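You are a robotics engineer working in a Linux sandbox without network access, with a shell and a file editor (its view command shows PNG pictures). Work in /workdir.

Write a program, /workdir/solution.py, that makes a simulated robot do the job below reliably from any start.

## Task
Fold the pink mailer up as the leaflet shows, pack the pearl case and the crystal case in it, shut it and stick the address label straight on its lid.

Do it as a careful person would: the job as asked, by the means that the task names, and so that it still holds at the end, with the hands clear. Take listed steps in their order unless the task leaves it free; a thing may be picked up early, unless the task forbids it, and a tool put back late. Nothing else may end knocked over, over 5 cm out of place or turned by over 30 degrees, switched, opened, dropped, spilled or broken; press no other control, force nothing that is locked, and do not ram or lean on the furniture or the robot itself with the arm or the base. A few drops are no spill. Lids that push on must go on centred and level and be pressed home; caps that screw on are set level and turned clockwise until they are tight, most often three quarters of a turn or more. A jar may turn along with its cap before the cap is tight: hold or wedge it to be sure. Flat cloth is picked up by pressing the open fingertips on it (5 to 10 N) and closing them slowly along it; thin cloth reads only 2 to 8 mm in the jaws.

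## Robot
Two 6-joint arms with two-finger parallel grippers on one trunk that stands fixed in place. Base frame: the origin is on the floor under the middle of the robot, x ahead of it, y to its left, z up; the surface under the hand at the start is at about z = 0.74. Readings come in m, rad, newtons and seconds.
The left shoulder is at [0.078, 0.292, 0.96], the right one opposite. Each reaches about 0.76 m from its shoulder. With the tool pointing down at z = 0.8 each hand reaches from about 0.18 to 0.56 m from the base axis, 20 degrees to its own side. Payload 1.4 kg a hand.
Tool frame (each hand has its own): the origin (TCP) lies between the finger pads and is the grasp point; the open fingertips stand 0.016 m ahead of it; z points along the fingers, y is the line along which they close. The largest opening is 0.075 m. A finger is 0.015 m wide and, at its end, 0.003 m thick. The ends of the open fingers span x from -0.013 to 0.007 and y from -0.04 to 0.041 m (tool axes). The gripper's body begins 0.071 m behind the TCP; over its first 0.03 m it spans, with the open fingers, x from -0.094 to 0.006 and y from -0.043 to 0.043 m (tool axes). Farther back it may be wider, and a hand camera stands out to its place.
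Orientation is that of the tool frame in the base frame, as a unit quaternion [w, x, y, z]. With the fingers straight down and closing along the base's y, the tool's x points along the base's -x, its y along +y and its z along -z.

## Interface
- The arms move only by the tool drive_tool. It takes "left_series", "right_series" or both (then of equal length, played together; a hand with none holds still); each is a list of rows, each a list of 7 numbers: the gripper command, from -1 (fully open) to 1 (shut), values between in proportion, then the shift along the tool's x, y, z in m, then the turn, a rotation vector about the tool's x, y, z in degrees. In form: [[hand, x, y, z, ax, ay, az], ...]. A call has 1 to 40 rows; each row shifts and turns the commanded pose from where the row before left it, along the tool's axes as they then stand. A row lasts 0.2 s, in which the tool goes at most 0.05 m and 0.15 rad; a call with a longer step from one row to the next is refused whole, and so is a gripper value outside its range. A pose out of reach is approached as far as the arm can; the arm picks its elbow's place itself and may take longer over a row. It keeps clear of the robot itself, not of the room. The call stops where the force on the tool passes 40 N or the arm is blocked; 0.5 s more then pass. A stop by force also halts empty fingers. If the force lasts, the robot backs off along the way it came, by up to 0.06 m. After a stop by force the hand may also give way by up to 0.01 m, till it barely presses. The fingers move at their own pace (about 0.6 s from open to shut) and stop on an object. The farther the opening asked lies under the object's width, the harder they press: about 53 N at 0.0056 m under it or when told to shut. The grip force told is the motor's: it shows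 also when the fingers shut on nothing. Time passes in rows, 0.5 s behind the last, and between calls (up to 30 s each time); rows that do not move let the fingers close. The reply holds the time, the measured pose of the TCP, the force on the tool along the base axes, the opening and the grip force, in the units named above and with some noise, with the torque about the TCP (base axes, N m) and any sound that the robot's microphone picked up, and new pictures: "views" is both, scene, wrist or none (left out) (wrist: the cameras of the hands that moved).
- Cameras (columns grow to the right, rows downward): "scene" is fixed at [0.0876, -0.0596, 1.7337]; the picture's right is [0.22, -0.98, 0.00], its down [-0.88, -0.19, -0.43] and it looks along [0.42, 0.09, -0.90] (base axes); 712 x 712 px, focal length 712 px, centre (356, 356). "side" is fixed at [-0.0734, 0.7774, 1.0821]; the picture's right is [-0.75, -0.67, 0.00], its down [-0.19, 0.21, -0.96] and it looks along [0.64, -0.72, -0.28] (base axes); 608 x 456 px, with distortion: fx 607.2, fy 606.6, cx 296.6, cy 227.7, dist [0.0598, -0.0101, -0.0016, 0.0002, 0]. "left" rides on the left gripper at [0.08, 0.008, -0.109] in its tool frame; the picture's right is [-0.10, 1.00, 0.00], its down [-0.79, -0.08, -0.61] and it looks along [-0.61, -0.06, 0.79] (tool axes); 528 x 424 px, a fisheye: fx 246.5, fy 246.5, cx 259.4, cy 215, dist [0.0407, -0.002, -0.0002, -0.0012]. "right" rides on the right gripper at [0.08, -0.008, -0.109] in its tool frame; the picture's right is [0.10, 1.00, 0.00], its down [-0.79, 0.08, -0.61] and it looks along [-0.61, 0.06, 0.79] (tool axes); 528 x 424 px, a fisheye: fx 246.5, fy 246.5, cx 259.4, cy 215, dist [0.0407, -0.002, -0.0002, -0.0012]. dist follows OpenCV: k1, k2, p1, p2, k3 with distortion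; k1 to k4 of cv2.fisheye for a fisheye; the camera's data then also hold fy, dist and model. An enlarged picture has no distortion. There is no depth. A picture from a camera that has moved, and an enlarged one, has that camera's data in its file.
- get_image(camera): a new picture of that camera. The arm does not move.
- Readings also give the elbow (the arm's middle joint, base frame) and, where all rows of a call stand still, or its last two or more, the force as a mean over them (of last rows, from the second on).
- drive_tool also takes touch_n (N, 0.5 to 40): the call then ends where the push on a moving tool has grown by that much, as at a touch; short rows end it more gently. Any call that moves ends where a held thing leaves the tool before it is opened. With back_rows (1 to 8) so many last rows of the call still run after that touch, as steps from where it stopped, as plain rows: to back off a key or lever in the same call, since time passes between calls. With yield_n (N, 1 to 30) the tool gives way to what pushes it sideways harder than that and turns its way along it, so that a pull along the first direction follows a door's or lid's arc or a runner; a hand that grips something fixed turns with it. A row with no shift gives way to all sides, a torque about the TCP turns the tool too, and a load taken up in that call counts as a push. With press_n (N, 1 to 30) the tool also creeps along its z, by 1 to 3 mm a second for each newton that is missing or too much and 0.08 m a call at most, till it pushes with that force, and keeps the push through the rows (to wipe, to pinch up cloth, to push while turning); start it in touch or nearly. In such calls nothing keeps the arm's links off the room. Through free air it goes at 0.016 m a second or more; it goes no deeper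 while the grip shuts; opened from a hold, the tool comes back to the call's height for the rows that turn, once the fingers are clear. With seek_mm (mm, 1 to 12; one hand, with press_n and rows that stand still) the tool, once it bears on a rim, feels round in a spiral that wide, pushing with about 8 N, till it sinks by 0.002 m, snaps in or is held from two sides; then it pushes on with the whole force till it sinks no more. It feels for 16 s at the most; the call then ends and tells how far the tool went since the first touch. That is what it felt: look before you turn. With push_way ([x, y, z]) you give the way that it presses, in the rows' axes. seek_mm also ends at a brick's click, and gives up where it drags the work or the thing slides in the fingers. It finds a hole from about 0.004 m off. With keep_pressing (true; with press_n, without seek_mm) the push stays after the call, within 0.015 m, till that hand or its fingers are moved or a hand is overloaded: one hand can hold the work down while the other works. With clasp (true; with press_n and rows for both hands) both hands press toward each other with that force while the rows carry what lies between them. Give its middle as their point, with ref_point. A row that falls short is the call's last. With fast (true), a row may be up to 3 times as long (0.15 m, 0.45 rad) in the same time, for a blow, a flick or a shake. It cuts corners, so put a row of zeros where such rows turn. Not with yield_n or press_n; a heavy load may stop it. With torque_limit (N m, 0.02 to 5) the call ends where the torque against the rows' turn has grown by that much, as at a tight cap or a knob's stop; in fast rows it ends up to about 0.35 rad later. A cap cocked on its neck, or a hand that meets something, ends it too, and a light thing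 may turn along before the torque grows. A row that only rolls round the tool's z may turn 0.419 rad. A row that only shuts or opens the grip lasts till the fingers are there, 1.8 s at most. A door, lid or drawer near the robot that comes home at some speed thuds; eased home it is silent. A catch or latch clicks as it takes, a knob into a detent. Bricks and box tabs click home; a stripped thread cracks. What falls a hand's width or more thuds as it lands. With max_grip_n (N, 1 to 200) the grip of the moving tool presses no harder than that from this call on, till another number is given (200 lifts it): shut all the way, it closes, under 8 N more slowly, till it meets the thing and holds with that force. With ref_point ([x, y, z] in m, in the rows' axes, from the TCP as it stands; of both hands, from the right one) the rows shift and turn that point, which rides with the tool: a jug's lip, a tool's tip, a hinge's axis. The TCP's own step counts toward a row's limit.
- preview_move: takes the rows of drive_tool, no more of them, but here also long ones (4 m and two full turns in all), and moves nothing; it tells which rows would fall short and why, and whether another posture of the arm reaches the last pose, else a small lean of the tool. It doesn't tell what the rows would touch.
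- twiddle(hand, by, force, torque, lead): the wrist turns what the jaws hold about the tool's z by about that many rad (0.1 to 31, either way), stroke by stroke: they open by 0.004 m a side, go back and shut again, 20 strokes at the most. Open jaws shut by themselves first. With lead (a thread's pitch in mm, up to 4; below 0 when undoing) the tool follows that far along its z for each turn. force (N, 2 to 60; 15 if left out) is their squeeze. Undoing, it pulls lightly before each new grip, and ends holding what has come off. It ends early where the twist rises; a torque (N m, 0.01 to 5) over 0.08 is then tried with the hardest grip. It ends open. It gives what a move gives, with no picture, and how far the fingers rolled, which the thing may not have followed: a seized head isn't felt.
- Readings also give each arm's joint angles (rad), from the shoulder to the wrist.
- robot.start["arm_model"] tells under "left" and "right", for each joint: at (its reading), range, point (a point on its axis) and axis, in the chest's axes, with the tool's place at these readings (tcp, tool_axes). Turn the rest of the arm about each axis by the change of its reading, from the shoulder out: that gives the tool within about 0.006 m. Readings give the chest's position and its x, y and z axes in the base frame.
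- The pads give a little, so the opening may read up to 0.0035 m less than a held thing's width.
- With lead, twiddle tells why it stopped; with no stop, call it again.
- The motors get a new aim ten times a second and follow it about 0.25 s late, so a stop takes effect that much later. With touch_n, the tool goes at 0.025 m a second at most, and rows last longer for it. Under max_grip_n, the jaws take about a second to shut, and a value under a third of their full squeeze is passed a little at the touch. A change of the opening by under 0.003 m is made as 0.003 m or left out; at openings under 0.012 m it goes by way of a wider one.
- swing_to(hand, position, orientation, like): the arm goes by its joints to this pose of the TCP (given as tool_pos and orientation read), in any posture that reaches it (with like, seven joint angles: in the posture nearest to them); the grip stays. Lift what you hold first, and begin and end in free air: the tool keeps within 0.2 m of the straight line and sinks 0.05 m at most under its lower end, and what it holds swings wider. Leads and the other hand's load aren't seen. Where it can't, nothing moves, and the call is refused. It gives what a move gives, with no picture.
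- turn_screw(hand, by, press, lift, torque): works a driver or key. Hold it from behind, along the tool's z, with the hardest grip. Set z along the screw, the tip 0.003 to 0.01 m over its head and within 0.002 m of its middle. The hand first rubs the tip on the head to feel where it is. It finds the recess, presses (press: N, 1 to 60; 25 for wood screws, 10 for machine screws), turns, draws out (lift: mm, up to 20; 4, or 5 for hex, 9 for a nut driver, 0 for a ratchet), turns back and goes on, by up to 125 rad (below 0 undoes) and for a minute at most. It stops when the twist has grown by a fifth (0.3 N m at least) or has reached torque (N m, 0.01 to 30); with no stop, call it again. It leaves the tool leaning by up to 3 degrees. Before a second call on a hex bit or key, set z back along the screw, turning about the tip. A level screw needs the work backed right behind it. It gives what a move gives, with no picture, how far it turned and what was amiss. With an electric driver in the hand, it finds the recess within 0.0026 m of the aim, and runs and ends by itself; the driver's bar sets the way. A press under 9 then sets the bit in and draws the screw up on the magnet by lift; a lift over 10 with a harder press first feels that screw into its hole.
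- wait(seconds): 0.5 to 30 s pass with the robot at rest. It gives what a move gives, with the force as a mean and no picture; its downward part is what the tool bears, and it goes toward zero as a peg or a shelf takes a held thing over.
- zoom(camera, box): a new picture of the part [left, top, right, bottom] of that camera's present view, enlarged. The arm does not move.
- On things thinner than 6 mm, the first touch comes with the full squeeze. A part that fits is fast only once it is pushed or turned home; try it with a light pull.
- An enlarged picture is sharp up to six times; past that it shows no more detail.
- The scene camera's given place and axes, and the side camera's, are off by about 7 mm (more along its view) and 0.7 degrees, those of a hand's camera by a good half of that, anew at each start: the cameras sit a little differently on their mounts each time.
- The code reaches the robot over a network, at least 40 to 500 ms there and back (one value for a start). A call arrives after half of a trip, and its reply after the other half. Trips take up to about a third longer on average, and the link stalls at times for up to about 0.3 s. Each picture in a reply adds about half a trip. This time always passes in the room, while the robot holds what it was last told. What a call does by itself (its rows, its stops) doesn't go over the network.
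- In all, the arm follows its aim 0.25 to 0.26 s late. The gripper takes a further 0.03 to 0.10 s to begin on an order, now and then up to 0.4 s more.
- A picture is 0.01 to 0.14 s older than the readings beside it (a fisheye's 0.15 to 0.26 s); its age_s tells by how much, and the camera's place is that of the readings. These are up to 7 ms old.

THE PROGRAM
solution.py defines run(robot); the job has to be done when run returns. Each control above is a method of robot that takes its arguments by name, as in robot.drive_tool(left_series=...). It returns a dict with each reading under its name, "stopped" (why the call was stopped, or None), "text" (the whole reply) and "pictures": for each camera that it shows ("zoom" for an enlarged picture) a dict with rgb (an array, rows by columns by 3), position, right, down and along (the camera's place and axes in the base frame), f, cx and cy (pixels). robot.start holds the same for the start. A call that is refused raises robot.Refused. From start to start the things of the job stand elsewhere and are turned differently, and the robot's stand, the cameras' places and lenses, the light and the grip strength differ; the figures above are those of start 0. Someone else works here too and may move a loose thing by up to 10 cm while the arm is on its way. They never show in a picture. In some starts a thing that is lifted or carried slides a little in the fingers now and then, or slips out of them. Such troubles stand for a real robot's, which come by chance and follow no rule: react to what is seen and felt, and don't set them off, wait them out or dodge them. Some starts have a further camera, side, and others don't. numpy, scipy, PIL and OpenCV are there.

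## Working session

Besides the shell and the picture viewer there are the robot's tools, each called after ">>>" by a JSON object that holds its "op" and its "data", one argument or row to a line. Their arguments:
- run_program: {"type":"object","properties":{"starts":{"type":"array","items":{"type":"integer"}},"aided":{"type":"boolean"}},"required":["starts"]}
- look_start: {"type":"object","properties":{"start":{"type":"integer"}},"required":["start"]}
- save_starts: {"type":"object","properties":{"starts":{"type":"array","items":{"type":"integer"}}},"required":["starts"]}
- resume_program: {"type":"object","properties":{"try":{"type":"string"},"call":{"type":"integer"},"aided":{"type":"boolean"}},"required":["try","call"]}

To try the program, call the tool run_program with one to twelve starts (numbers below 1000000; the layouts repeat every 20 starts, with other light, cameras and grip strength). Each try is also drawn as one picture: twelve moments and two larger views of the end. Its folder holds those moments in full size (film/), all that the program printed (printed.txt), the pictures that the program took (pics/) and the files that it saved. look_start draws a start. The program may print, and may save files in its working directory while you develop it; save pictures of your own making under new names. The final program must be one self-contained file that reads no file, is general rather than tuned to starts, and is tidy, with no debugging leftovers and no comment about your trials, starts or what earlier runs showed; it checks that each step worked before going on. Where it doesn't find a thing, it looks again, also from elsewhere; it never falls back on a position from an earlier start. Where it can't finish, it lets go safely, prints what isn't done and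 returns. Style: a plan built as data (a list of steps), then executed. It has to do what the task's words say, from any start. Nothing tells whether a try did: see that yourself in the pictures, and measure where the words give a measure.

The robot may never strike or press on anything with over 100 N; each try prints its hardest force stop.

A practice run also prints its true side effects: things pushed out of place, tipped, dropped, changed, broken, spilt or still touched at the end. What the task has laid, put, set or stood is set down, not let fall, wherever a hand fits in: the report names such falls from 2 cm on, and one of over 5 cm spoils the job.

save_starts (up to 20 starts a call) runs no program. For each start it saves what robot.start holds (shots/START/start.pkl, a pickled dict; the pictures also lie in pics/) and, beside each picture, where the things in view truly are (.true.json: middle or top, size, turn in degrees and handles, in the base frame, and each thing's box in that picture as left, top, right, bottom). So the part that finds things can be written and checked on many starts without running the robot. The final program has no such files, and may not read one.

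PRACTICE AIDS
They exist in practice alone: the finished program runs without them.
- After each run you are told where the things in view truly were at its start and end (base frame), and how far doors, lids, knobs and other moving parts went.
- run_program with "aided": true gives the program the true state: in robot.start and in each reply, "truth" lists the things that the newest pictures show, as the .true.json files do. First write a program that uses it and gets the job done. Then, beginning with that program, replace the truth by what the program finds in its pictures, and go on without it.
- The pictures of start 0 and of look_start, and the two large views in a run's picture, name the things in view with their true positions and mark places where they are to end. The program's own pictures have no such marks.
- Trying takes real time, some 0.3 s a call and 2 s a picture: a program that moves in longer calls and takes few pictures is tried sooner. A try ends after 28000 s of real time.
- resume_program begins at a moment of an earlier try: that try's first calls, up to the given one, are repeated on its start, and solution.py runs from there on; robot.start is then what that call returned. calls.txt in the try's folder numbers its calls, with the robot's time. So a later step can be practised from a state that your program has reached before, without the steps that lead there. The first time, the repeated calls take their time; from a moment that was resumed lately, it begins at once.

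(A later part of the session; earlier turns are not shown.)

```bash
cd /workdir/dev; cat f_see.py
```

```text
# ---------------------------------------------------------------- colours

WOOD = np.array([0.105, 0.087])


class Colours:
    """What each pixel of a view looks like, with the camera's colour cast taken out."""

    def __init__(self, rgb):
        red, green, blue = np.moveaxis(cv2.GaussianBlur(rgb.astype(np.float32), (0, 0), 0.8), -1, 0)
        self.light = (red + green + blue) / 3
        tint = np.stack([red - green, green - blue], -1) / (3 * self.light + 15)[..., None]
        table = (np.abs(tint - WOOD) < 0.04).all(-1) & (self.light > 40)
        if table.mean() > 0.02:
            tint -= np.median(tint[table], 0) - WOOD
        self.red, self.yellow = tint[..., 0], tint[..., 1]
        self.wood = ramp(self.red, 0.05, 0.08) * ramp(self.yellow, 0.035, 0.065) * ramp(self.light, 15, 35)
        self.pink = ramp(self.red, 0.045, 0.075) * (1 - ramp(self.yellow, 0.025, 0.06)) * ramp(self.light, 18, 35)
        self.ground = np.minimum(self.wood + self.pink, 1)
        self.anything = np.ones_like(self.ground)
        self.usual = np.median(self.light[table]) if table.any() else 100.0
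        self.look = np.stack([np.log(self.light + 12), 4 * self.red, 6 * self.yellow], -1)

    @cached_property
    def white(self):
        return ramp(self.light / self.usual, 1.15, 1.4) * (1 - ramp(np.hypot(self.red, self.yellow), 0.04, 0.07))

    @cached_property
    def dark(self):
        return (1 - ramp(self.light / self.usual, 0.9, 1.2)) * (1 - ramp(np.hypot(self.red, self.yellow), 0.05, 0.08))

    @cached_property
    def blue(self):
        return ramp(-self.yellow, 0.04, 0.09) * (1 - ramp(self.red, 0.0, 0.04))

    @cached_property
    def green(self):
        return ramp(-self.red, 0.04, 0.1) * ramp(self.yellow, -0.01, 0.03)


def ramp(values, low, high):
    return np.clip((values - low) / (high - low), 0, 1).astype(np.float32)


# ---------------------------------------------------------------- fitting models to edges

Edges = namedtuple('Edges', 'points along inward part')
OF_CARD, OF_BLOCK, OF_LABEL = ('pink', 'anything'), ('anything', 'ground'), ('white', 'anything')   # what lies inside and outside an edge


def border(outline, step, margin=1.5):
    """Points along a flat polygon's sides, with the directions along them and into it."""
    outline = np.array(outline, float)
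    hand = np.sign(cv2.contourArea(outline.astype(np.float32), True))
    rows = []
    for a, b in zip(outline, np.roll(outline, -1, 0)):
        length, way = np.linalg.norm(b - a), np.r_[unit(b - a), 0]
        count = int((length - 2 * margin) / step + 0.7)
        rows += [(np.r_[a, 0] + way * (length / 2 + step * (i - (count - 1) / 2)), way, hand * np.cross(UP, way)) for i in range(count)]
    return [np.array(column) for column in zip(*rows)]


def steps_across(view, edges, offsets, kind):
    """How plain a step of colour there is at each offset (px) outward of edge points, and how the offset grows as they move."""
    pixels = view.project(edges.points)
    moves = np.stack([view.project(edges.points + 1e-4 * axis) - pixels for axis in np.eye(3)], 1) / 1e-4
    tangent, inward = (np.einsum('nk,nkj->nj', way, moves) for way in (edges.along, edges.inward))
    normal = unit(np.c_[-tangent[:, 1], tangent[:, 0]])
    normal = normal[:, None] * -np.sign((inward * normal).sum(1))[:, None, None]
    lines, colours = pixels[:, None] + offsets[:, None] * normal, view.colours
    merit = np.linalg.norm(view.sample(colours.look, lines - 1.3 * normal) - view.sample(colours.look, lines + 1.3 * normal), axis=-1) / 0.12
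    for name, side in zip(kind, (-2.3, 2.3)):
        merit *= view.sample(getattr(colours, name), lines + side * normal)
    return merit * view.inside(pixels, 8)[:, None], (moves * normal).sum(-1)


def support(views, edges, kind=OF_CARD, slack=0.0008):
    """For each edge point that no arm hides, between 0 and 1, how well its view bears it out."""
    shares = [np.zeros(0)]
    for view, seen in zip(views, edges):
        if len(seen.part):
            merit, _ = steps_across(view, seen, np.linspace(-1, 1, 3) * slack * view.scale(seen.points), kind)
            pixels = view.project(seen.points[:, None] + seen.inward[:, None] * [[0.003], [-0.003]])
            free = view.sample(view.colours.white if kind == OF_LABEL else view.colours.ground, pixels).max(1) > 0.5
            shares.append(ramp(merit.max(1), 0.6, 2)[free])
    return np.concatenate(shares)


def vote(views, edges, motions, changes, kind=OF_CARD):
    """Of these small changes of the state, the one that lays most edge points on steps of colour."""
    votes = np.zeros(len(changes))
    for view, seen in zip(views, edges):
        if len(seen.part):
            stride = max(1.0, 0.001 * view.scale(seen.points))
            merit, slope = steps_across(view, seen, np.arange(-24, 25) * stride, kind)
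            offsets = np.einsum('nk,njk->nj', slope, motions(seen)[:, :changes.shape[1]]) @ changes.T / stride
            merit = cv2.blur(ramp(merit, 0.6, 2), (3, 1))
            votes += np.take_along_axis(merit, np.clip(offsets.round().astype(int) + 24, 0, 48), 1).sum(0)
    return changes[np.argmax(votes)] * votes.any()


def refine(views, edges, motions, spread, state, expected, reach, kind=OF_CARD):
    """One step that brings edges nearer to where the views show them; each view may be a little off by itself.

    `motions(edges)` tells how their points move with each value of the state.
    """
    rows, misses = [np.zeros((0, len(state) + 3 * len(views)))], [np.zeros(0)]
    for i, (view, seen) in enumerate(zip(views, edges)):
        if len(seen.part):
            scale, line = view.scale(seen.points), np.linspace(-1, 1, 21)
            merit, slope = steps_across(view, seen, line * (reach * scale + 1), kind)
            miss, good = peaks(np.sqrt(merit) * (1 - 0.4 * line ** 2), line * (reach * scale + 1))
            own = np.zeros((len(miss), 3 * len(views)))
            own[:, 3 * i:3 * i + 3] = slope * view.doubt
            noise = np.hypot(0.6, scale * max(0.0005, reach / 4))
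            rows.append(np.c_[np.einsum('nk,njk->nj', slope, motions(seen)) * spread, own][good] / noise)
            misses.append(miss[good] / noise)
    pull = np.r_[(expected - state) / spread, np.zeros(3 * len(views))]
    change, _ = robust_step(np.vstack(rows), np.concatenate(misses), 1.0, 4 * np.eye(len(pull)), 4 * pull)
    return state + change[:len(state)] * spread


NUDGES = np.mgrid[-7:8, -7:8, -4:5].reshape(3, -1).T * [0.002, 0.002, 1.0]


def turned_about(points, pivot, axis):
    """How points move per degree of a turn."""
    return np.radians(np.cross(axis, points - pivot))


def sliding(points, pose):
    """How the points of a thing on the table move with its x, y and turn."""
    return np.stack(np.broadcast_arrays(X, Y, turned_about(points, placed(pose)[0], UP)), 1)


# ---------------------------------------------------------------- the folded mailer in pictures

CREASES = list(PANELS)[1:]


def carriers(name):
    """The creases that a panel turns with."""
    return [] if name == 'base' else carriers(PANELS[name][0]) + [name]


CARRIED = np.array([[crease in carriers(name) for crease in CREASES] for name in PANELS])
CONVEX = [ConvexHull(outline).equations for *_, outline in PANELS.values()]


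def trace_panels():
    """The borders of all panels and slots on the flat blank (mm), and for each point the crease that it lies on, or -1."""
    parts = [(i, border(outline, 4.0)) for i, (*_, outline) in enumerate(PANELS.values())]
    parts += [(0, (points, along, -inward)) for points, along, inward in (border(1000 * slot, 4.0) for slot in SLOTS)]
    rim = Edges(*(np.vstack([part[k] for _, part in parts]) for k in range(3)), np.concatenate([[i] * len(part[0]) for i, part in parts]))
    creases = np.full(len(rim.part), -1)
    for i, (name, (parent, point, way, outline)) in list(enumerate(PANELS.items()))[1:]:
        across = np.array([-way[1], way[0]])
        ends = [at for at in outline if abs((np.array(at) - point) @ way) < 0.5] @ across
        on = (np.abs((rim.points[:, :2] - point) @ way) < 0.5) & (np.abs(rim.points[:, :2] @ across - ends.mean()) < np.ptp(ends) / 2)
        creases[on & np.isin(rim.part, [i, list(PANELS).index(parent)])] = i - 1
    return rim, creases


RIM, ON_CREASE = trace_panels()


def folded(state):
    """Each panel's turn and shift (mm) in the base frame, for a state: the mailer's pose and then its creases' angles."""
    origin, axes = placed(state[:3])
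    turns, shifts = map(np.array, zip(*fold(dict(zip(CREASES, state[3:]))).values()))
    return axes @ turns, shifts @ axes.T + 1000 * origin


def unhidden(view, turns, shifts, points, own=-1):
    """Which points (mm) no panel but their own hides from the view."""
    local = (np.vstack([points, 1000 * view.position]) - shifts[:, None]) @ turns
    share = (PIVOT - local[:, :-1, 2]) / (local[:, -1:, 2] - local[:, :-1, 2] + 1e-9)
    hits = local[:, :-1, :2] + share[..., None] * (local[:, -1:, :2] - local[:, :-1, :2])
    return np.all([(share[i] < 0) | (share[i] > 1) | (own == i) | ((hits[i] @ sides[:, :2].T + sides[:, 2]).max(1) > 0.5)
                   for i, sides in enumerate(CONVEX)], 0)


def card_edges(views, state, panels=None):
    """For each view, the borders of those faces of the panels that it can see."""
    turns, shifts = folded(state)
    plain = np.r_[np.abs(state[3:]), 90][ON_CREASE] > 35
    rim = Edges(*(column[plain if panels is None else plain & panels[RIM.part]] for column in RIM))
    points, along, inward = (np.einsum('nij,nj->ni', turns[rim.part], column) for column in rim[:3])
    normal = turns[rim.part, :, 2]
    points += shifts[rim.part] + PIVOT * normal
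    edges = []
    for view in views:
        eye = 1000 * view.position
        facing = (unit(eye - points) * normal).sum(1)
        face = points + PIVOT * np.sign(facing)[:, None] * normal
        free = (np.abs(facing) > 0.12) & (face[:, 2] > 1000 * TABLE - 1) & ((face - eye) @ view.axes[:, 2] > 20)
        free &= unhidden(view, turns, shifts, face + 2 * inward, rim.part)
        edges.append(Edges(face[free] / 1000, along[free], inward[free], rim.part[free]))
    return edges


def card_motions(state):
    turns, shifts = folded(state)
    pivots = np.array([turns[i] @ (*PANELS[name][1], PIVOT) + shifts[i] for i, name in enumerate(CREASES, 1)]) / 1000
    axes = np.array([turns[i] @ np.cross((*PANELS[name][2], 0), UP) for i, name in enumerate(CREASES, 1)])
    return lambda edges: np.concatenate([sliding(edges.points, state[:3]),
                                         turned_about(edges.points[:, None], pivots, axes) * CARRIED[edges.part, :, None]], 1)


def cover_score(views, points):
    """How well sets of points fall on pink rather than on the table."""
    total = 0
    for view in views:
        colours = view.colours
        total = total + view.sample(cv2.blur(0.5 * colours.pink - colours.wood, (3, 3)), view.project(points))
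    return total / len(views)


def place_card(views, state, doubtful):
    """The pose near the given one at which the card, folded as it is, covers the pink best."""
    turns, shifts = folded(np.r_[0, 0, 0, state[3:]])
    part, flat = RIM.part[::5], (RIM.points + 2.5 * RIM.inward + PIVOT * UP)[::5]
    points = (np.einsum('nij,nj->ni', turns[part], flat) + shifts[part]) / 1000 - TABLE * UP
    weights = np.where(doubtful[part], 0.25, 1.0)
    pose, steps = state[:3], np.mgrid[-2:3, -2:3, -2:3].reshape(3, -1).T
    for size in (0.03, 0.02, 0.012, 0.007, 0.004, 0.002):
        poses = pose + steps * size * np.array([1, 1, 400])
        pose = poses[np.argmax(cover_score(views, in_room(poses, points)) @ weights / weights.sum()
                               - np.abs(poses - state[:3]) @ [0.15, 0.15, 0.0004])]
    return pose


def pink_middle(views, pose, angles):
    """The pose that puts the card's middle where the views agree on most pink."""
    points = card_points(angles)
    spots = summits(density(views, 'pink', np.median(points[:, 2]), 0.15), 1)
    return pose + np.r_[spots[0] - in_room(pose, points).mean(0)[:2], 0] if len(spots) else pose


def search_crease(views, state, k, inertia):
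    """The angle of one crease that the edges of its panels bear out best; the present one has this many points' start."""
    def merit(angle):
        trial = np.r_[state[:3 + k], angle, state[4 + k:]]
        borne = (support(views, card_edges(views, trial, CARRIED[:, k]), slack=0.0015) - 0.4).sum()
        return borne - min(abs(angle - state[3 + k]), 10) / 10 * inertia

    return max([state[3 + k], *(np.arange(-10, 100, 2.5) if CREASES[k] in ('back', 'lid') else range(0, 151, 5))], key=merit)


def snapped(angles):
    """The angles with those of a locked side wall, and of what it holds, made exact."""
    angles = dict(angles)
    for side in HANDS:
        if angles[f'{side} outer'] > 85 and abs(angles[f'{side} top'] - 90) < 16 and abs(angles[f'{side} inner'] - 90) < 16:
            angles.update({f'{side} {name}': 89.7 for name in ('outer', 'top', 'inner', 'front ear', 'back ear')})
    return angles


def find_card(views, pose, angles, bent=(), doubt=0.01):
    """The mailer's pose and creases near those expected, and the share of its edges that the views bear out."""
    state = np.r_[pose, [angles[name] for name in CREASES]]
    changed = np.isin(CREASES, list(bent))
    doubtful = CARRIED[:, changed].any(1)

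    def settle(state, reaches, panels=None):
        loose = changed | (np.abs(state[3:]) > 4)
        spread, expected = np.r_[doubt, doubt, 500 * doubt, np.where(changed, 8, np.where(loose, 4, 0.7))], state * np.r_[1, 1, 1, loose]
        for reach in reaches:
            state = refine(views, card_edges(views, state, panels), card_motions(state), spread, state, expected, reach)
        return state

    def start_from(pose):
        trial = np.r_[pose, state[3:]]
        trial[:3] += vote(views, card_edges(views, trial, ~doubtful), card_motions(trial), NUDGES)
        return settle(trial, (0.003, 0.002), ~doubtful)

    state = max([start_from(pose), start_from(place_card(views, state, doubtful))],
                key=lambda trial: (support(views, card_edges(views, trial, ~doubtful)) - 0.3).sum())
    for k in range(len(CREASES)):
        shares = support(views, card_edges(views, state, np.arange(len(PANELS)) == k + 1))
        if changed[k] or len(shares) > 15 and shares.mean() < 0.5:
            state[3 + k] = search_crease(views, state, k, 2 if changed[k] else 12)
    state = settle(state, (0.003, 0.002, 0.0012, 0.0012))
    shares = support(views, card_edges(views, state))
    return state[:3], snapped(zip(CREASES, state[3:])), shares.sum() / (len(shares) + 40)


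# ---------------------------------------------------------------- the cases and the label in pictures

CASES = {'pearl case': (0.070, 0.042, 0.016), 'crystal case': (0.056, 0.046, 0.016)}
HUES = {'pearl case': 'blue', 'crystal case': 'green'}
LABEL = (0.06, 0.08)
FEEDER = (0.12, 0.118, 0.075)
FEEDER_BEHIND = 0.0428      # from the label's middle to the feeder's, along the label's y
LABEL_RIM = border(np.array([(-500, -500), (500, -500), (500, 500), (-500, 500)]) * LABEL, 3.0)


def block_edges(views, pose, size, foot=0.0):
    """For each view, the outline of an upright block against what is behind it."""
    (origin, axes), half, edges = placed(pose), np.array(size) / 2, []
    middle = origin + (foot + half[2]) * UP
    for view in views:
        eye, rows = (view.position - middle) @ axes, []
        for (along, a, b), i, j in product(permutations(range(3)), (-1, 1), (-1, 1)):
            if i * eye[a] > half[a] and j * eye[b] <= half[b]:
                ways = axes.T[[along, a, b]]
                rows += [(middle + [t, i * half[a], j * half[b]] @ ways, ways[0], -j * ways[2], 0)
                         for t in np.arange(0.004 - half[along], half[along] - 0.003, 0.003)]
        edges.append(Edges(*map(np.array, zip(*rows))))
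    return edges


def label_edges(views, pose, height):
    points, along, inward = LABEL_RIM
    axes = placed(pose)[1]
    return [Edges(in_room(pose, points / 1000 + height * UP), along @ axes.T, inward @ axes.T, np.zeros(len(points), int))] * len(views)


def feeder_pose(label):
    return label + FEEDER_BEHIND * heading(label[2] + 90)


def borne_out(views, edges, kind, slack=0.0008):
    shares = support(views, edges, kind, slack)
    return shares.sum() / (len(shares) + 15)


def fit_outline(views, outline, kind, pose):
    """The pose near the given one at which `outline(pose)` fits the views, and the share of it that they bear out."""
    def motions(edges):
        return sliding(edges.points, pose)

    pose = pose + vote(views, outline(pose), motions, NUDGES * [1, 1, 2.5], kind)
    for reach in (0.003, 0.002, 0.001):
        pose = refine(views, outline(pose), motions, np.array([0.01, 0.01, 8]), pose, pose, reach, kind)
    return pose, borne_out(views, outline(pose), kind)


def seeming_shift(view, edges, kind, pivot):
    """How far aside from where they are expected one view shows these edges, at the pivot, and the share that it then bears out."""
    def shifted(state):
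        return [edges._replace(points=pivot + (edges.points - pivot) @ rot(np.radians(state[[4, 5, 2]])).T + state[[0, 1, 3]])]

    def motions(seen):
        about_x, about_y, about_z = (turned_about(seen.points, pivot, axis) for axis in np.eye(3))
        return np.stack(np.broadcast_arrays(X, Y, about_z, UP, about_x, about_y), 1)

    view.doubt, state = 0.0, np.zeros(6)
    if borne_out([view], [edges], kind, 0.002) < 0.5:
        state[:3] = vote([view], [edges], motions, NUDGES, kind)
    for reach in (0.004, 0.003, 0.002, 0.0012):
        state = refine([view], shifted(state), motions, np.array([0.003, 0.003, 1.0, 0.0004, 0.5, 0.5]), state, 0 * state, reach, kind)
    return np.r_[state[:2], 0], borne_out([view], shifted(state), kind)


def density(views, hue, height, width):
    """A map of how much of a colour the views show round each place at this height."""
    cells = 2 * int(width / CELL / 2) + 1
    return sum(cv2.blur(view.from_above(getattr(view.colours, hue), height), (cells, cells)) for view in views)


def summits(chart, count):
    """The highest places of a map that lie apart from each other."""
    tops = (chart >= cv2.dilate(chart, np.ones((13, 13), np.uint8))) & (chart > 0.15 * chart.max() + 0.02)
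    return GRID[tops][np.argsort(-chart[tops])[:count], :2]


def case_edges(views, name, pose, card):
    """For each view, as much of a case's outline as the card in this state leaves to be seen."""
    outlines, panels = block_edges(views, pose, CASES[name], CARD / 2), folded(card)
    shown = [unhidden(view, *panels, 1000 * edges.points, 0) for view, edges in zip(views, outlines)]
    return [Edges(*(column[free] for column in edges)) for edges, free in zip(outlines, shown)]


def find_case(views, name, card):
    """Where a case lies, and how well the views bear that out."""
    spots = summits(density(views, HUES[name], 0.011, 0.05) * ramp(density(views, 'ground', 0, 0.15), 0.3, 1), 3)
    fits = [fit_outline(views, lambda pose: case_edges(views, name, pose, card), OF_BLOCK, np.r_[spot, angle])
            for spot in spots for angle in range(0, 180, 20)]
    return max(fits, key=lambda fit: fit[1], default=(None, 0))


def fit_label(views, pose, height=FEEDER[2]):
    return fit_outline(views, lambda pose: label_edges(views, pose, height), OF_LABEL, pose)


def find_label(views):
    """Where the label lies on its feeder, and how well the views bear both out."""
    spots = summits(density(views, 'white', FEEDER[2], 0.06) * density(views, 'dark', FEEDER[2], 0.15), 5)
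    fits = [fit_label(views, np.r_[spot, angle]) for spot in spots for angle in range(0, 180, 20)]
    rated = [(pose + spin * UP, share, borne_out(views, block_edges(views, feeder_pose(pose + spin * UP), FEEDER), OF_BLOCK, 0.002))
             for pose, share in fits for spin in (0, 180) if share > 0.4]
    pose, share, feeder = max(rated, key=lambda fit: fit[1] + fit[2], default=(None, 0, 0))
    return pose, min(share, feeder + 0.2)
```

```bash
cd /workdir/dev; cat lg sm bld dry dryall mont ap; ls /workdir; ls /workdir/tries | tail -8
```

```text
#!/bin/bash
# lg [RUN] : print log of newest (or named) run
d=$( [ -n "$1" ] && ls -d /workdir/runs/$1* | head -1 || ls -dt /workdir/runs/* | head -1); echo $d; cut -c1-${W:-230} $d/log.txt
#!/usr/bin/env python3
"""sm RUN.. [-from N]: very short log"""
import sys,glob,re
a=sys.argv[1:]; frm=0
if '-from' in a: frm=int(a[-1]); a=a[:-2]
for r in a:
  for d in sorted(glob.glob(f'/workdir/runs/{r}*')):
    out=[]; st=0; last=''; prev=None
    for l in open(d+'/log.txt'):
        m=re.match(r'\[(\d+)\] +(.*)',l.rstrip())
        if not m: continue
        n,t=m.groups(); o=None
        if t.startswith('=== step'): st=int(t.split()[2]); o=f'#{st}'; 
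        elif t.startswith('drag'): o='d' if 'mailer' in t else 'F'
        elif t.startswith('stow'): o='S'+t[5]
        elif t.startswith('TROUBLE'): o=f'T[{n}:'+t[8:].replace('the ','').replace(' stands at','').replace(' degrees','')[:60]+']'
        elif t.startswith('!!'):
            if 'held thing left' in t and st in(12,13,14,17,18,19,20): continue
            o='click'*t.count('click') if 'heard: click' in t else f'![{n}:'+re.sub(r'[\[\]\']|stopped in |the |; commanded.*','',t[3:])[:60]+']'
            key=re.sub(r'\d','',o)
            if key==prev: continue
        elif t.startswith('look'):
            w=t.split(); q=float(w[4][1:]); dd=[abs(int(x)) for x in w[2][1:].split(',')]
            if q<0.7 or max(dd[:2])>30: o=f'L[{n}:{w[2]} {w[4]}]'
        elif re.match('g[LR] ',t):
            w=t.split(); v=[abs(float(x)) for x in w[1].split(',')]
            if max(v)>4.5 or float(w[2][1:])<0.55: o=f'{w[0]}[{n}:{w[1]} {w[2]}]'
        elif t.startswith(('in ','Traceback','END','GIVEN','pinch','note')): o='{'+t[:230]+'}'
        elif t.startswith('at ') and float(t.split('q')[-1])<0.7: o='{'+t+'}'
        if o and st>=frm: out.append(o); prev=re.sub(r'\d','',o)
    s=' '.join(out); s=re.sub(r'(#\d+ (d )*)+(?=#)',lambda m:'d'*m[0].count('d')+' ' if 'd' in m[0] else '',s)
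    print(d.split('/')[-1],s,f'[{n} calls]')
#!/usr/bin/env python3
"""bld [-r RUN STEP] [-s STOP] extra.py ... : build dev solution from parts ([a-x]_*.py) + extras; prints the resume call"""
import sys,glob,os,pickle,base64,zlib,py_compile,re
os.chdir('/workdir/dev'); a=sys.argv[1:]; res='None'; stop=99
while a and a[0] in('-r','-s'):
    if a[0]=='-r':
        run=glob.glob('/workdir/runs/'+a[1]+'*')[0]; raw=open(f'{run}/ck_{int(a[2]):02d}.pkl','rb').read(); res=repr(base64.b64encode(zlib.compress(raw)).decode())
        print('resume: try',os.path.basename(run),'call',pickle.loads(raw)[2]); a=a[3:]
    else: stop=int(a[1]); a=a[2:]
parts=[f for f in sorted(glob.glob('[a-s]_*.py'))]
src=''.join(open(f).read() for f in parts+['y_dev.py']+a)+f'\nSTOP={stop}\nRESUME={res}\n'
compile(src,'solution.py','exec'); open('/workdir/solution.py','w').write(src); print('built',len(src))
#!/usr/bin/env python3
"""dry [-v] layouts..: run solution.py against a mock robot that tracks perfectly (log in /tmp/dryN/log.txt)"""
import re,sys,os,pickle,copy,json,glob,numpy as np,zlib,base64,time
from scipy.spatial.transform import Rotation as Ro
class M:
    class Refused(Exception): pass
    def __init__(s):
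        s.start=dict(S); s.r={k:v for k,v in S.items() if k!='pictures'}; s.width=None
        if G['RESUME']: s.r.update(pickle.loads(zlib.decompress(base64.b64decode(G['RESUME'])))[0]['rig']['reading'])
        else: s.start['truth']=[t for f in glob.glob(f'/workdir/shots/{L}/pics/*.true.json') for t in json.load(open(f))['things']]
    def rep(s,**k): return dict(s.r,text='',stopped=None,**k)
    def drive_tool(s,**k):
        for h in('left','right'):
            if h+'_series' not in k: continue
            w,x,y,z=s.r[h+'_orientation']; R=Ro.from_quat([x,y,z,w]).as_matrix(); p=np.array(s.r[h+'_tool_pos'])
            assert len(k[h+'_series'])<=40
            for row in k[h+'_series']:
                assert np.linalg.norm(row[1:4])<=0.05 and np.linalg.norm(row[4:])<=8.59,row
                p=p+R@row[1:4]; R=R@Ro.from_rotvec(row[4:],degrees=True).as_matrix()
            x,y,z,w=Ro.from_matrix(R).as_quat(); s.r[h+'_orientation']=[w,x,y,z]; s.r[h+'_tool_pos']=list(p); s.r[h+'_finger_gap']=(1-row[0])*0.0375
        return s.rep(pictures={})
    def get_image(s,camera): return s.rep(pictures={camera:S['pictures'][camera]})
    def zoom(s,camera,box): return s.rep(pictures={'zoom':S['pictures'][camera]})
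    def swing_to(s,hand,position,orientation,like=None): s.r[hand+'_orientation']=orientation; s.r[hand+'_tool_pos']=position; return s.rep()
    def wait(s,seconds): return s.rep()
    def preview_move(s,**k): return s.rep()
def survey(job):
    g=type('g',(),G); job.poses['mailer']=g.tpose('mailer'); l=g.tpose('address label'); job.poses['label']=l
    for n in g.CASES: job.poses[n]=g.tpose(n)
    job.room=g.Room(list(job.rig.lenses.values()),job.poses['mailer'],g.Block(l+0.0428*g.heading(l[2]+90),(0.12,0.118,0.075)))
    for a in job.rig.arms.values(): a.lean=g.rot([0,g.TRUNK_PITCH,0])
    job.rig.travel({h:job.rig.direct(h,job.lookout(h)) for h in g.HANDS})
def look(s,bent=None): s.angles.update(bent or {}); return s.close_views()
src=open('/workdir/solution.py').read()
for L in [int(a) for a in sys.argv[1:] if a!='-v'] or [15]:
    os.makedirs(f'/tmp/dry{L}',exist_ok=True); os.chdir(f'/tmp/dry{L}'); os.system('rm -f ./*')
    G={'__name__':'sol','DRY':True}; exec(compile(src,'solution.py','exec'),G); S=pickle.load(open(f'/workdir/shots/{L}/start.pkl','rb'))
    G['PLAN'][:2]=[('m',lambda j:0),('s',survey)]; G['Job'].holds=lambda *a,**k:1; G['Job'].look=look; G['Job'].locate=lambda s,*a,**k:list(s.look_round()); G['Job'].glance=G['borne_out']=lambda *a,**k:0; G['label_on_lid']=lambda j:np.array([20,2.5]); t0=time.time()
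    G['run'](M()); t=open('log.txt').read(); out=[]
    for l in t.split('\n'):
        w=l.split()
        if '=== step' in l: st=w[3]
        elif '  room ' in l: p=np.array(l.split('->')[1].split('rating')[0].strip(' []').split(),float); out.append(f'{st}:{p[0]*100:.0f},{p[1]*100:.0f},{p[2]:.0f}r{w[-1]}')
        elif '  drag ' in l and 'case' in l: out.append('F'+w[2][0])
        elif 'TROUBLE' in l: out.append(f'T{st}('+l.split('TROUBLE')[1][:50]+')')
        elif '  pinch' in l: out.append('P'+re.sub('[^-0-9,]|^.*?=','',l).replace(',,',',')+l.split("'")[1][0])
        elif 'note way' in l: out.append(f'W{st}{w[3]}{w[4]}')
        elif '  stow ' in l: out.append('S'+w[2][0])
    print(L,' '.join(out),f'{time.time()-t0:.0f}s',t[t.index('Traceback'):][:300].strip() if 'Traceback' in t else 'ok')
#!/bin/bash
(./dry 0 1 2 3 4 5 6 7 8 9 > /tmp/a.txt 2>&1 &  ./dry 10 11 12 13 14 15 16 17 18 19 > /tmp/b.txt 2>&1; wait); cat /tmp/a.txt /tmp/b.txt | sed 's/Traceback.*in run//' | cut -c1-260
#!/usr/bin/env python3
"""mont RUN cols size n1 n2 ... : montage of pictures by call number (RUN '-' = newest) -> view/m.png"""
import sys,glob,cv2,numpy as np,os
run=sys.argv[1]
run=sorted(glob.glob('/workdir/runs/*'),key=os.path.getmtime)[-1] if run=='-' else glob.glob('/workdir/runs/'+run+'*')[0]
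cols,size=int(sys.argv[2]),int(sys.argv[3]); fs=[]
for a in sys.argv[4:]:
    fs+=sorted(glob.glob(f'{run}/pics/{int(a):03d}_*.png') if a.isdigit() else (glob.glob(f'{run}/pics/*{a}*.png') or glob.glob(f'{run}/{a}*.png') or glob.glob(f'{run}/{a}*.jpg')))
ims=[]
for f in fs:
    im=cv2.imread(f); k=size/im.shape[1]; im=cv2.resize(im,None,fx=k,fy=k,interpolation=cv2.INTER_AREA)
    im=im[:,:size]
    cv2.putText(im,os.path.basename(f)[:-4],(3,14),0,0.45,(0,255,255),1); ims.append(im)
rows=[]
for i in range(0,len(ims),cols):
    r=ims[i:i+cols]; H=max(x.shape[0] for x in r); R=np.zeros((H,size*cols,3),np.uint8)
    for j,x in enumerate(r): R[:x.shape[0],j*size:j*size+x.shape[1]]=x
    rows.append(R)
cv2.imwrite('/workdir/view/m.png',np.vstack(rows)); print(run,len(ims))
#!/usr/bin/env python3
import sys,re
for f in sys.argv[1:]:
    d={}
    for l in open(f):
        if '=== step' in l: st=l.split()[3]
        m=re.search(r'apart (-?\d+)',l)
        if m: d[st]=min(d.get(st,99),int(m[1]))
    print(f,d)
dev
old
pics
runs
shots
solution.py
start0
view
```

```bash
cd /workdir/dev; cat c_flat.py | head -60; cat looks.py off.py ed.py
```

```text
# ---------------------------------------------------------------- the flat blank in pictures

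def mirrored(half):
    return np.array(half + [(-x, y) for x, y in half[::-1] if x]) / 1000


EAR = [(89.4, 54.7), (133, 54.7), (137, 58.7), (137, 88.8), (112.3, 103), (89.4, 104.7)]
WING = [(82.4, 108), (90, 109.5), (98, 113.5), (104.5, 119), (115, 131), (127.7, 151), (127.7, 185.3), (82.4, 201)]
TUCK = [(77.5, 207), (77.5, 233), (75.5, 241.5), (70.5, 249), (63.5, 253.3), (55.5, 254.7)]
NOTCH = [(0, -95.3), (5.5, -96.8), (9.5, -100.8), (11, -106.3)]
OUTLINE = mirrored(
    NOTCH + [(89.4, -106.3)] + [(x, -y) for x, y in EAR[:0:-1]]
    + [(92, -54.7), (92, -53), (146.7, -53), (146.7, -49.7), (204.7, -46.6), (204.7, -37.5), (207, -36),
       (207, 36), (204.7, 37.5), (204.7, 46.6), (146.7, 49.7), (146.7, 53), (92, 53), (92, 54.7)]
    + EAR[1:] + [(89.4, 106.3), (82.4, 106.3)] + WING + [(82.4, 207)] + TUCK)
SLOTS = [np.array([(x + a, y + b) for a, b in ((-2.1, -11), (-2.1, 11), (2.1, 11), (2.1, -11))]) / 1000
         for x in (-86.3, 86.3) for y in (-27.3, 27.3)]
CARD = 0.0016


def edge_points(polygons, step=0.004):
    """Points along the edges of level polygons, and the edges' directions."""
    points, directions = [], []
    for polygon in polygons:
        for a, b in zip(polygon, np.roll(polygon, -1, 0)):
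            length = np.linalg.norm(b - a)
            if length > 0.007:
                along = np.arange(0.002, length - 0.0015, step)
                along += (length - along[-1] - along[0]) / 2
                points += list(a + along[:, None] * (b - a) / length)
                directions += [(b - a) / length] * len(along)
    return np.c_[points, np.zeros(len(points))], np.c_[directions, np.zeros(len(points))]


def blank_edges():
    points, directions = edge_points([OUTLINE] + SLOTS)
    x, y = np.abs(points[:, 0]), np.abs(points[:, 1])
    clear = (x < 0.206) & ~((np.abs(y - 0.054) < 0.0015) & (x < 0.137))
    return points[clear] + CARD * UP, directions[clear]


def pinkness(rgb):
    """1 on the mailer's card and 0 elsewhere, whatever the light."""
    smooth = cv2.GaussianBlur(rgb.astype(np.float32), (0, 0), 0.7)
    red, green, blue = np.moveaxis(smooth, -1, 0)
    tint = (red + blue - 2 * green) / (red + green + blue + 120)
    card = tint[(red > 110) & (tint > 0.05)]
    level = 0.5 * np.median(card) if card.size > 100 else 0.05
    return np.clip(tint / level - 0.5, 0, 1) * np.clip((red - 55) / 40, 0, 1), smooth


def find_blank(view):
    """The pose of the flat blank that best covers the pink in the picture, and the share that is seen."""
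    pink, smooth = pinkness(view.from_above(view.rgb))
    wood = (smooth[..., 0] > 1.2 * smooth[..., 1]) & (smooth[..., 2] < 0.85 * smooth[..., 1])
    score = (pink - 0.15 - wood * (1 - pink)).astype(np.float32)
    best = (-np.inf,)
    for angle in range(-180, 180, 3):
def load(run):
    d=glob.glob(f'/workdir/runs/{run}*')[0]; f=open(d+'/looks.pkl','rb'); out=[]
    while True:
        try: r=pickle.load(f)
        except EOFError: return out
        r['dir']=d; out.append(r)
def views_of(r):
    vs=[]
    for m in r['views']:
        v=make(View,m); v.doubt=0.002 if v.model=='fisheye' else 0.0005; v.rgb=cv2.imread(picfile(r['dir'],m['call']))[...,::-1].copy(); vs.append(v)
    return vs
def tile(ims,cols,size=None,name='m'):
    if size: ims=[cv2.resize(i,None,fx=size/i.shape[1],fy=size/i.shape[1],interpolation=cv2.INTER_AREA) for i in ims]
    W=max(i.shape[1] for i in ims); rows=[]
    for k in range(0,len(ims),cols):
        r=ims[k:k+cols]; R=np.zeros((max(i.shape[0] for i in r),W*cols,3),np.uint8)
        for j,i in enumerate(r): R[:i.shape[0],j*W:j*W+i.shape[1]]=i
        rows.append(R)
    cv2.imwrite(f'/workdir/view/{name}.png',np.vstack(rows)[...,::-1])
_PF={}
def picfile(d,call):
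    if d not in _PF:
        calls=[int(l.split()[0]) for l in open(d+'/calls.txt') if l.split()[-1] in('get_image','zoom')]
        fs=sorted((f for f in glob.glob(d+'/pics/*.png') if not os.path.basename(f).startswith('000')),key=lambda f:int(os.path.basename(f).split('_')[0]))
        _PF[d]=dict(zip(calls[::-1],fs[::-1]))
    return _PF[d][call]
def draw(vs,edges,kind=OF_CARD):
    ims=[]
    for v,e in zip(vs,edges):
        im=v.rgb.copy()
        if len(e.part):
            p=v.project(e.points); m,_=steps_across(v,e,np.linspace(-1,1,3)*0.0008*v.scale(e.points),kind)
            for q,g in zip(p,m.max(1)): cv2.circle(im,tuple(((q-0.5)*4).astype(int).tolist()),4,(0,255,0) if g>1.2 else (0,0,255),-1,cv2.LINE_AA,2)
        ims.append(im)
    return ims
import glob,pickle,os,json
os.chdir('/workdir/dev')
exec(''.join(open(f).read() for f in sorted(glob.glob('[a-s]_*.py'))+['y_dev.py']))
def log(*a): print(*a)
def shot(L):
    S=pickle.load(open(f'/workdir/shots/{L}/start.pkl','rb')); S['truth']=[t for f in glob.glob(f'/workdir/shots/{L}/pics/*.true.json') for t in json.load(open(f))['things']]
    class R: start=S; Refused=Exception
    _P[0]=Proxy(R); job=Job(_P[0]); job.poses['mailer']=tpose('mailer'); l=job.poses['label']=tpose('address label')
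    for n in CASES: job.poses[n]=tpose(n)
    job.room=Room(list(job.rig.lenses.values()),job.poses['mailer'],Block(l+0.0428*heading(l[2]+90),(0.12,0.118,0.075)))
    for a in job.rig.arms.values(): a.lean=rot([0,TRUNK_PITCH,0])
    return job
def ck(run,i):
    d=pickle.load(open(glob.glob(f'/workdir/runs/{run}*')[0]+f'/ck_{i:02d}.pkl','rb')); return restore(d[0],None)
def sub(f,*pairs):
    s=open('/workdir/dev/'+f).read()
    for a,b in zip(pairs[::2],pairs[1::2]):
        assert a in s,(f,a); s=s.replace(a,b)
    open('/workdir/dev/'+f,'w').write(s)
def cut(f,a,b,new):
    """replace from the start of a up to (not including) b; b=None: to the end"""
    s=open('/workdir/dev/'+f).read(); i=s.index(a); j=s.index(b,i+1) if b else len(s); open('/workdir/dev/'+f,'w').write(s[:i]+new+s[j:])
```

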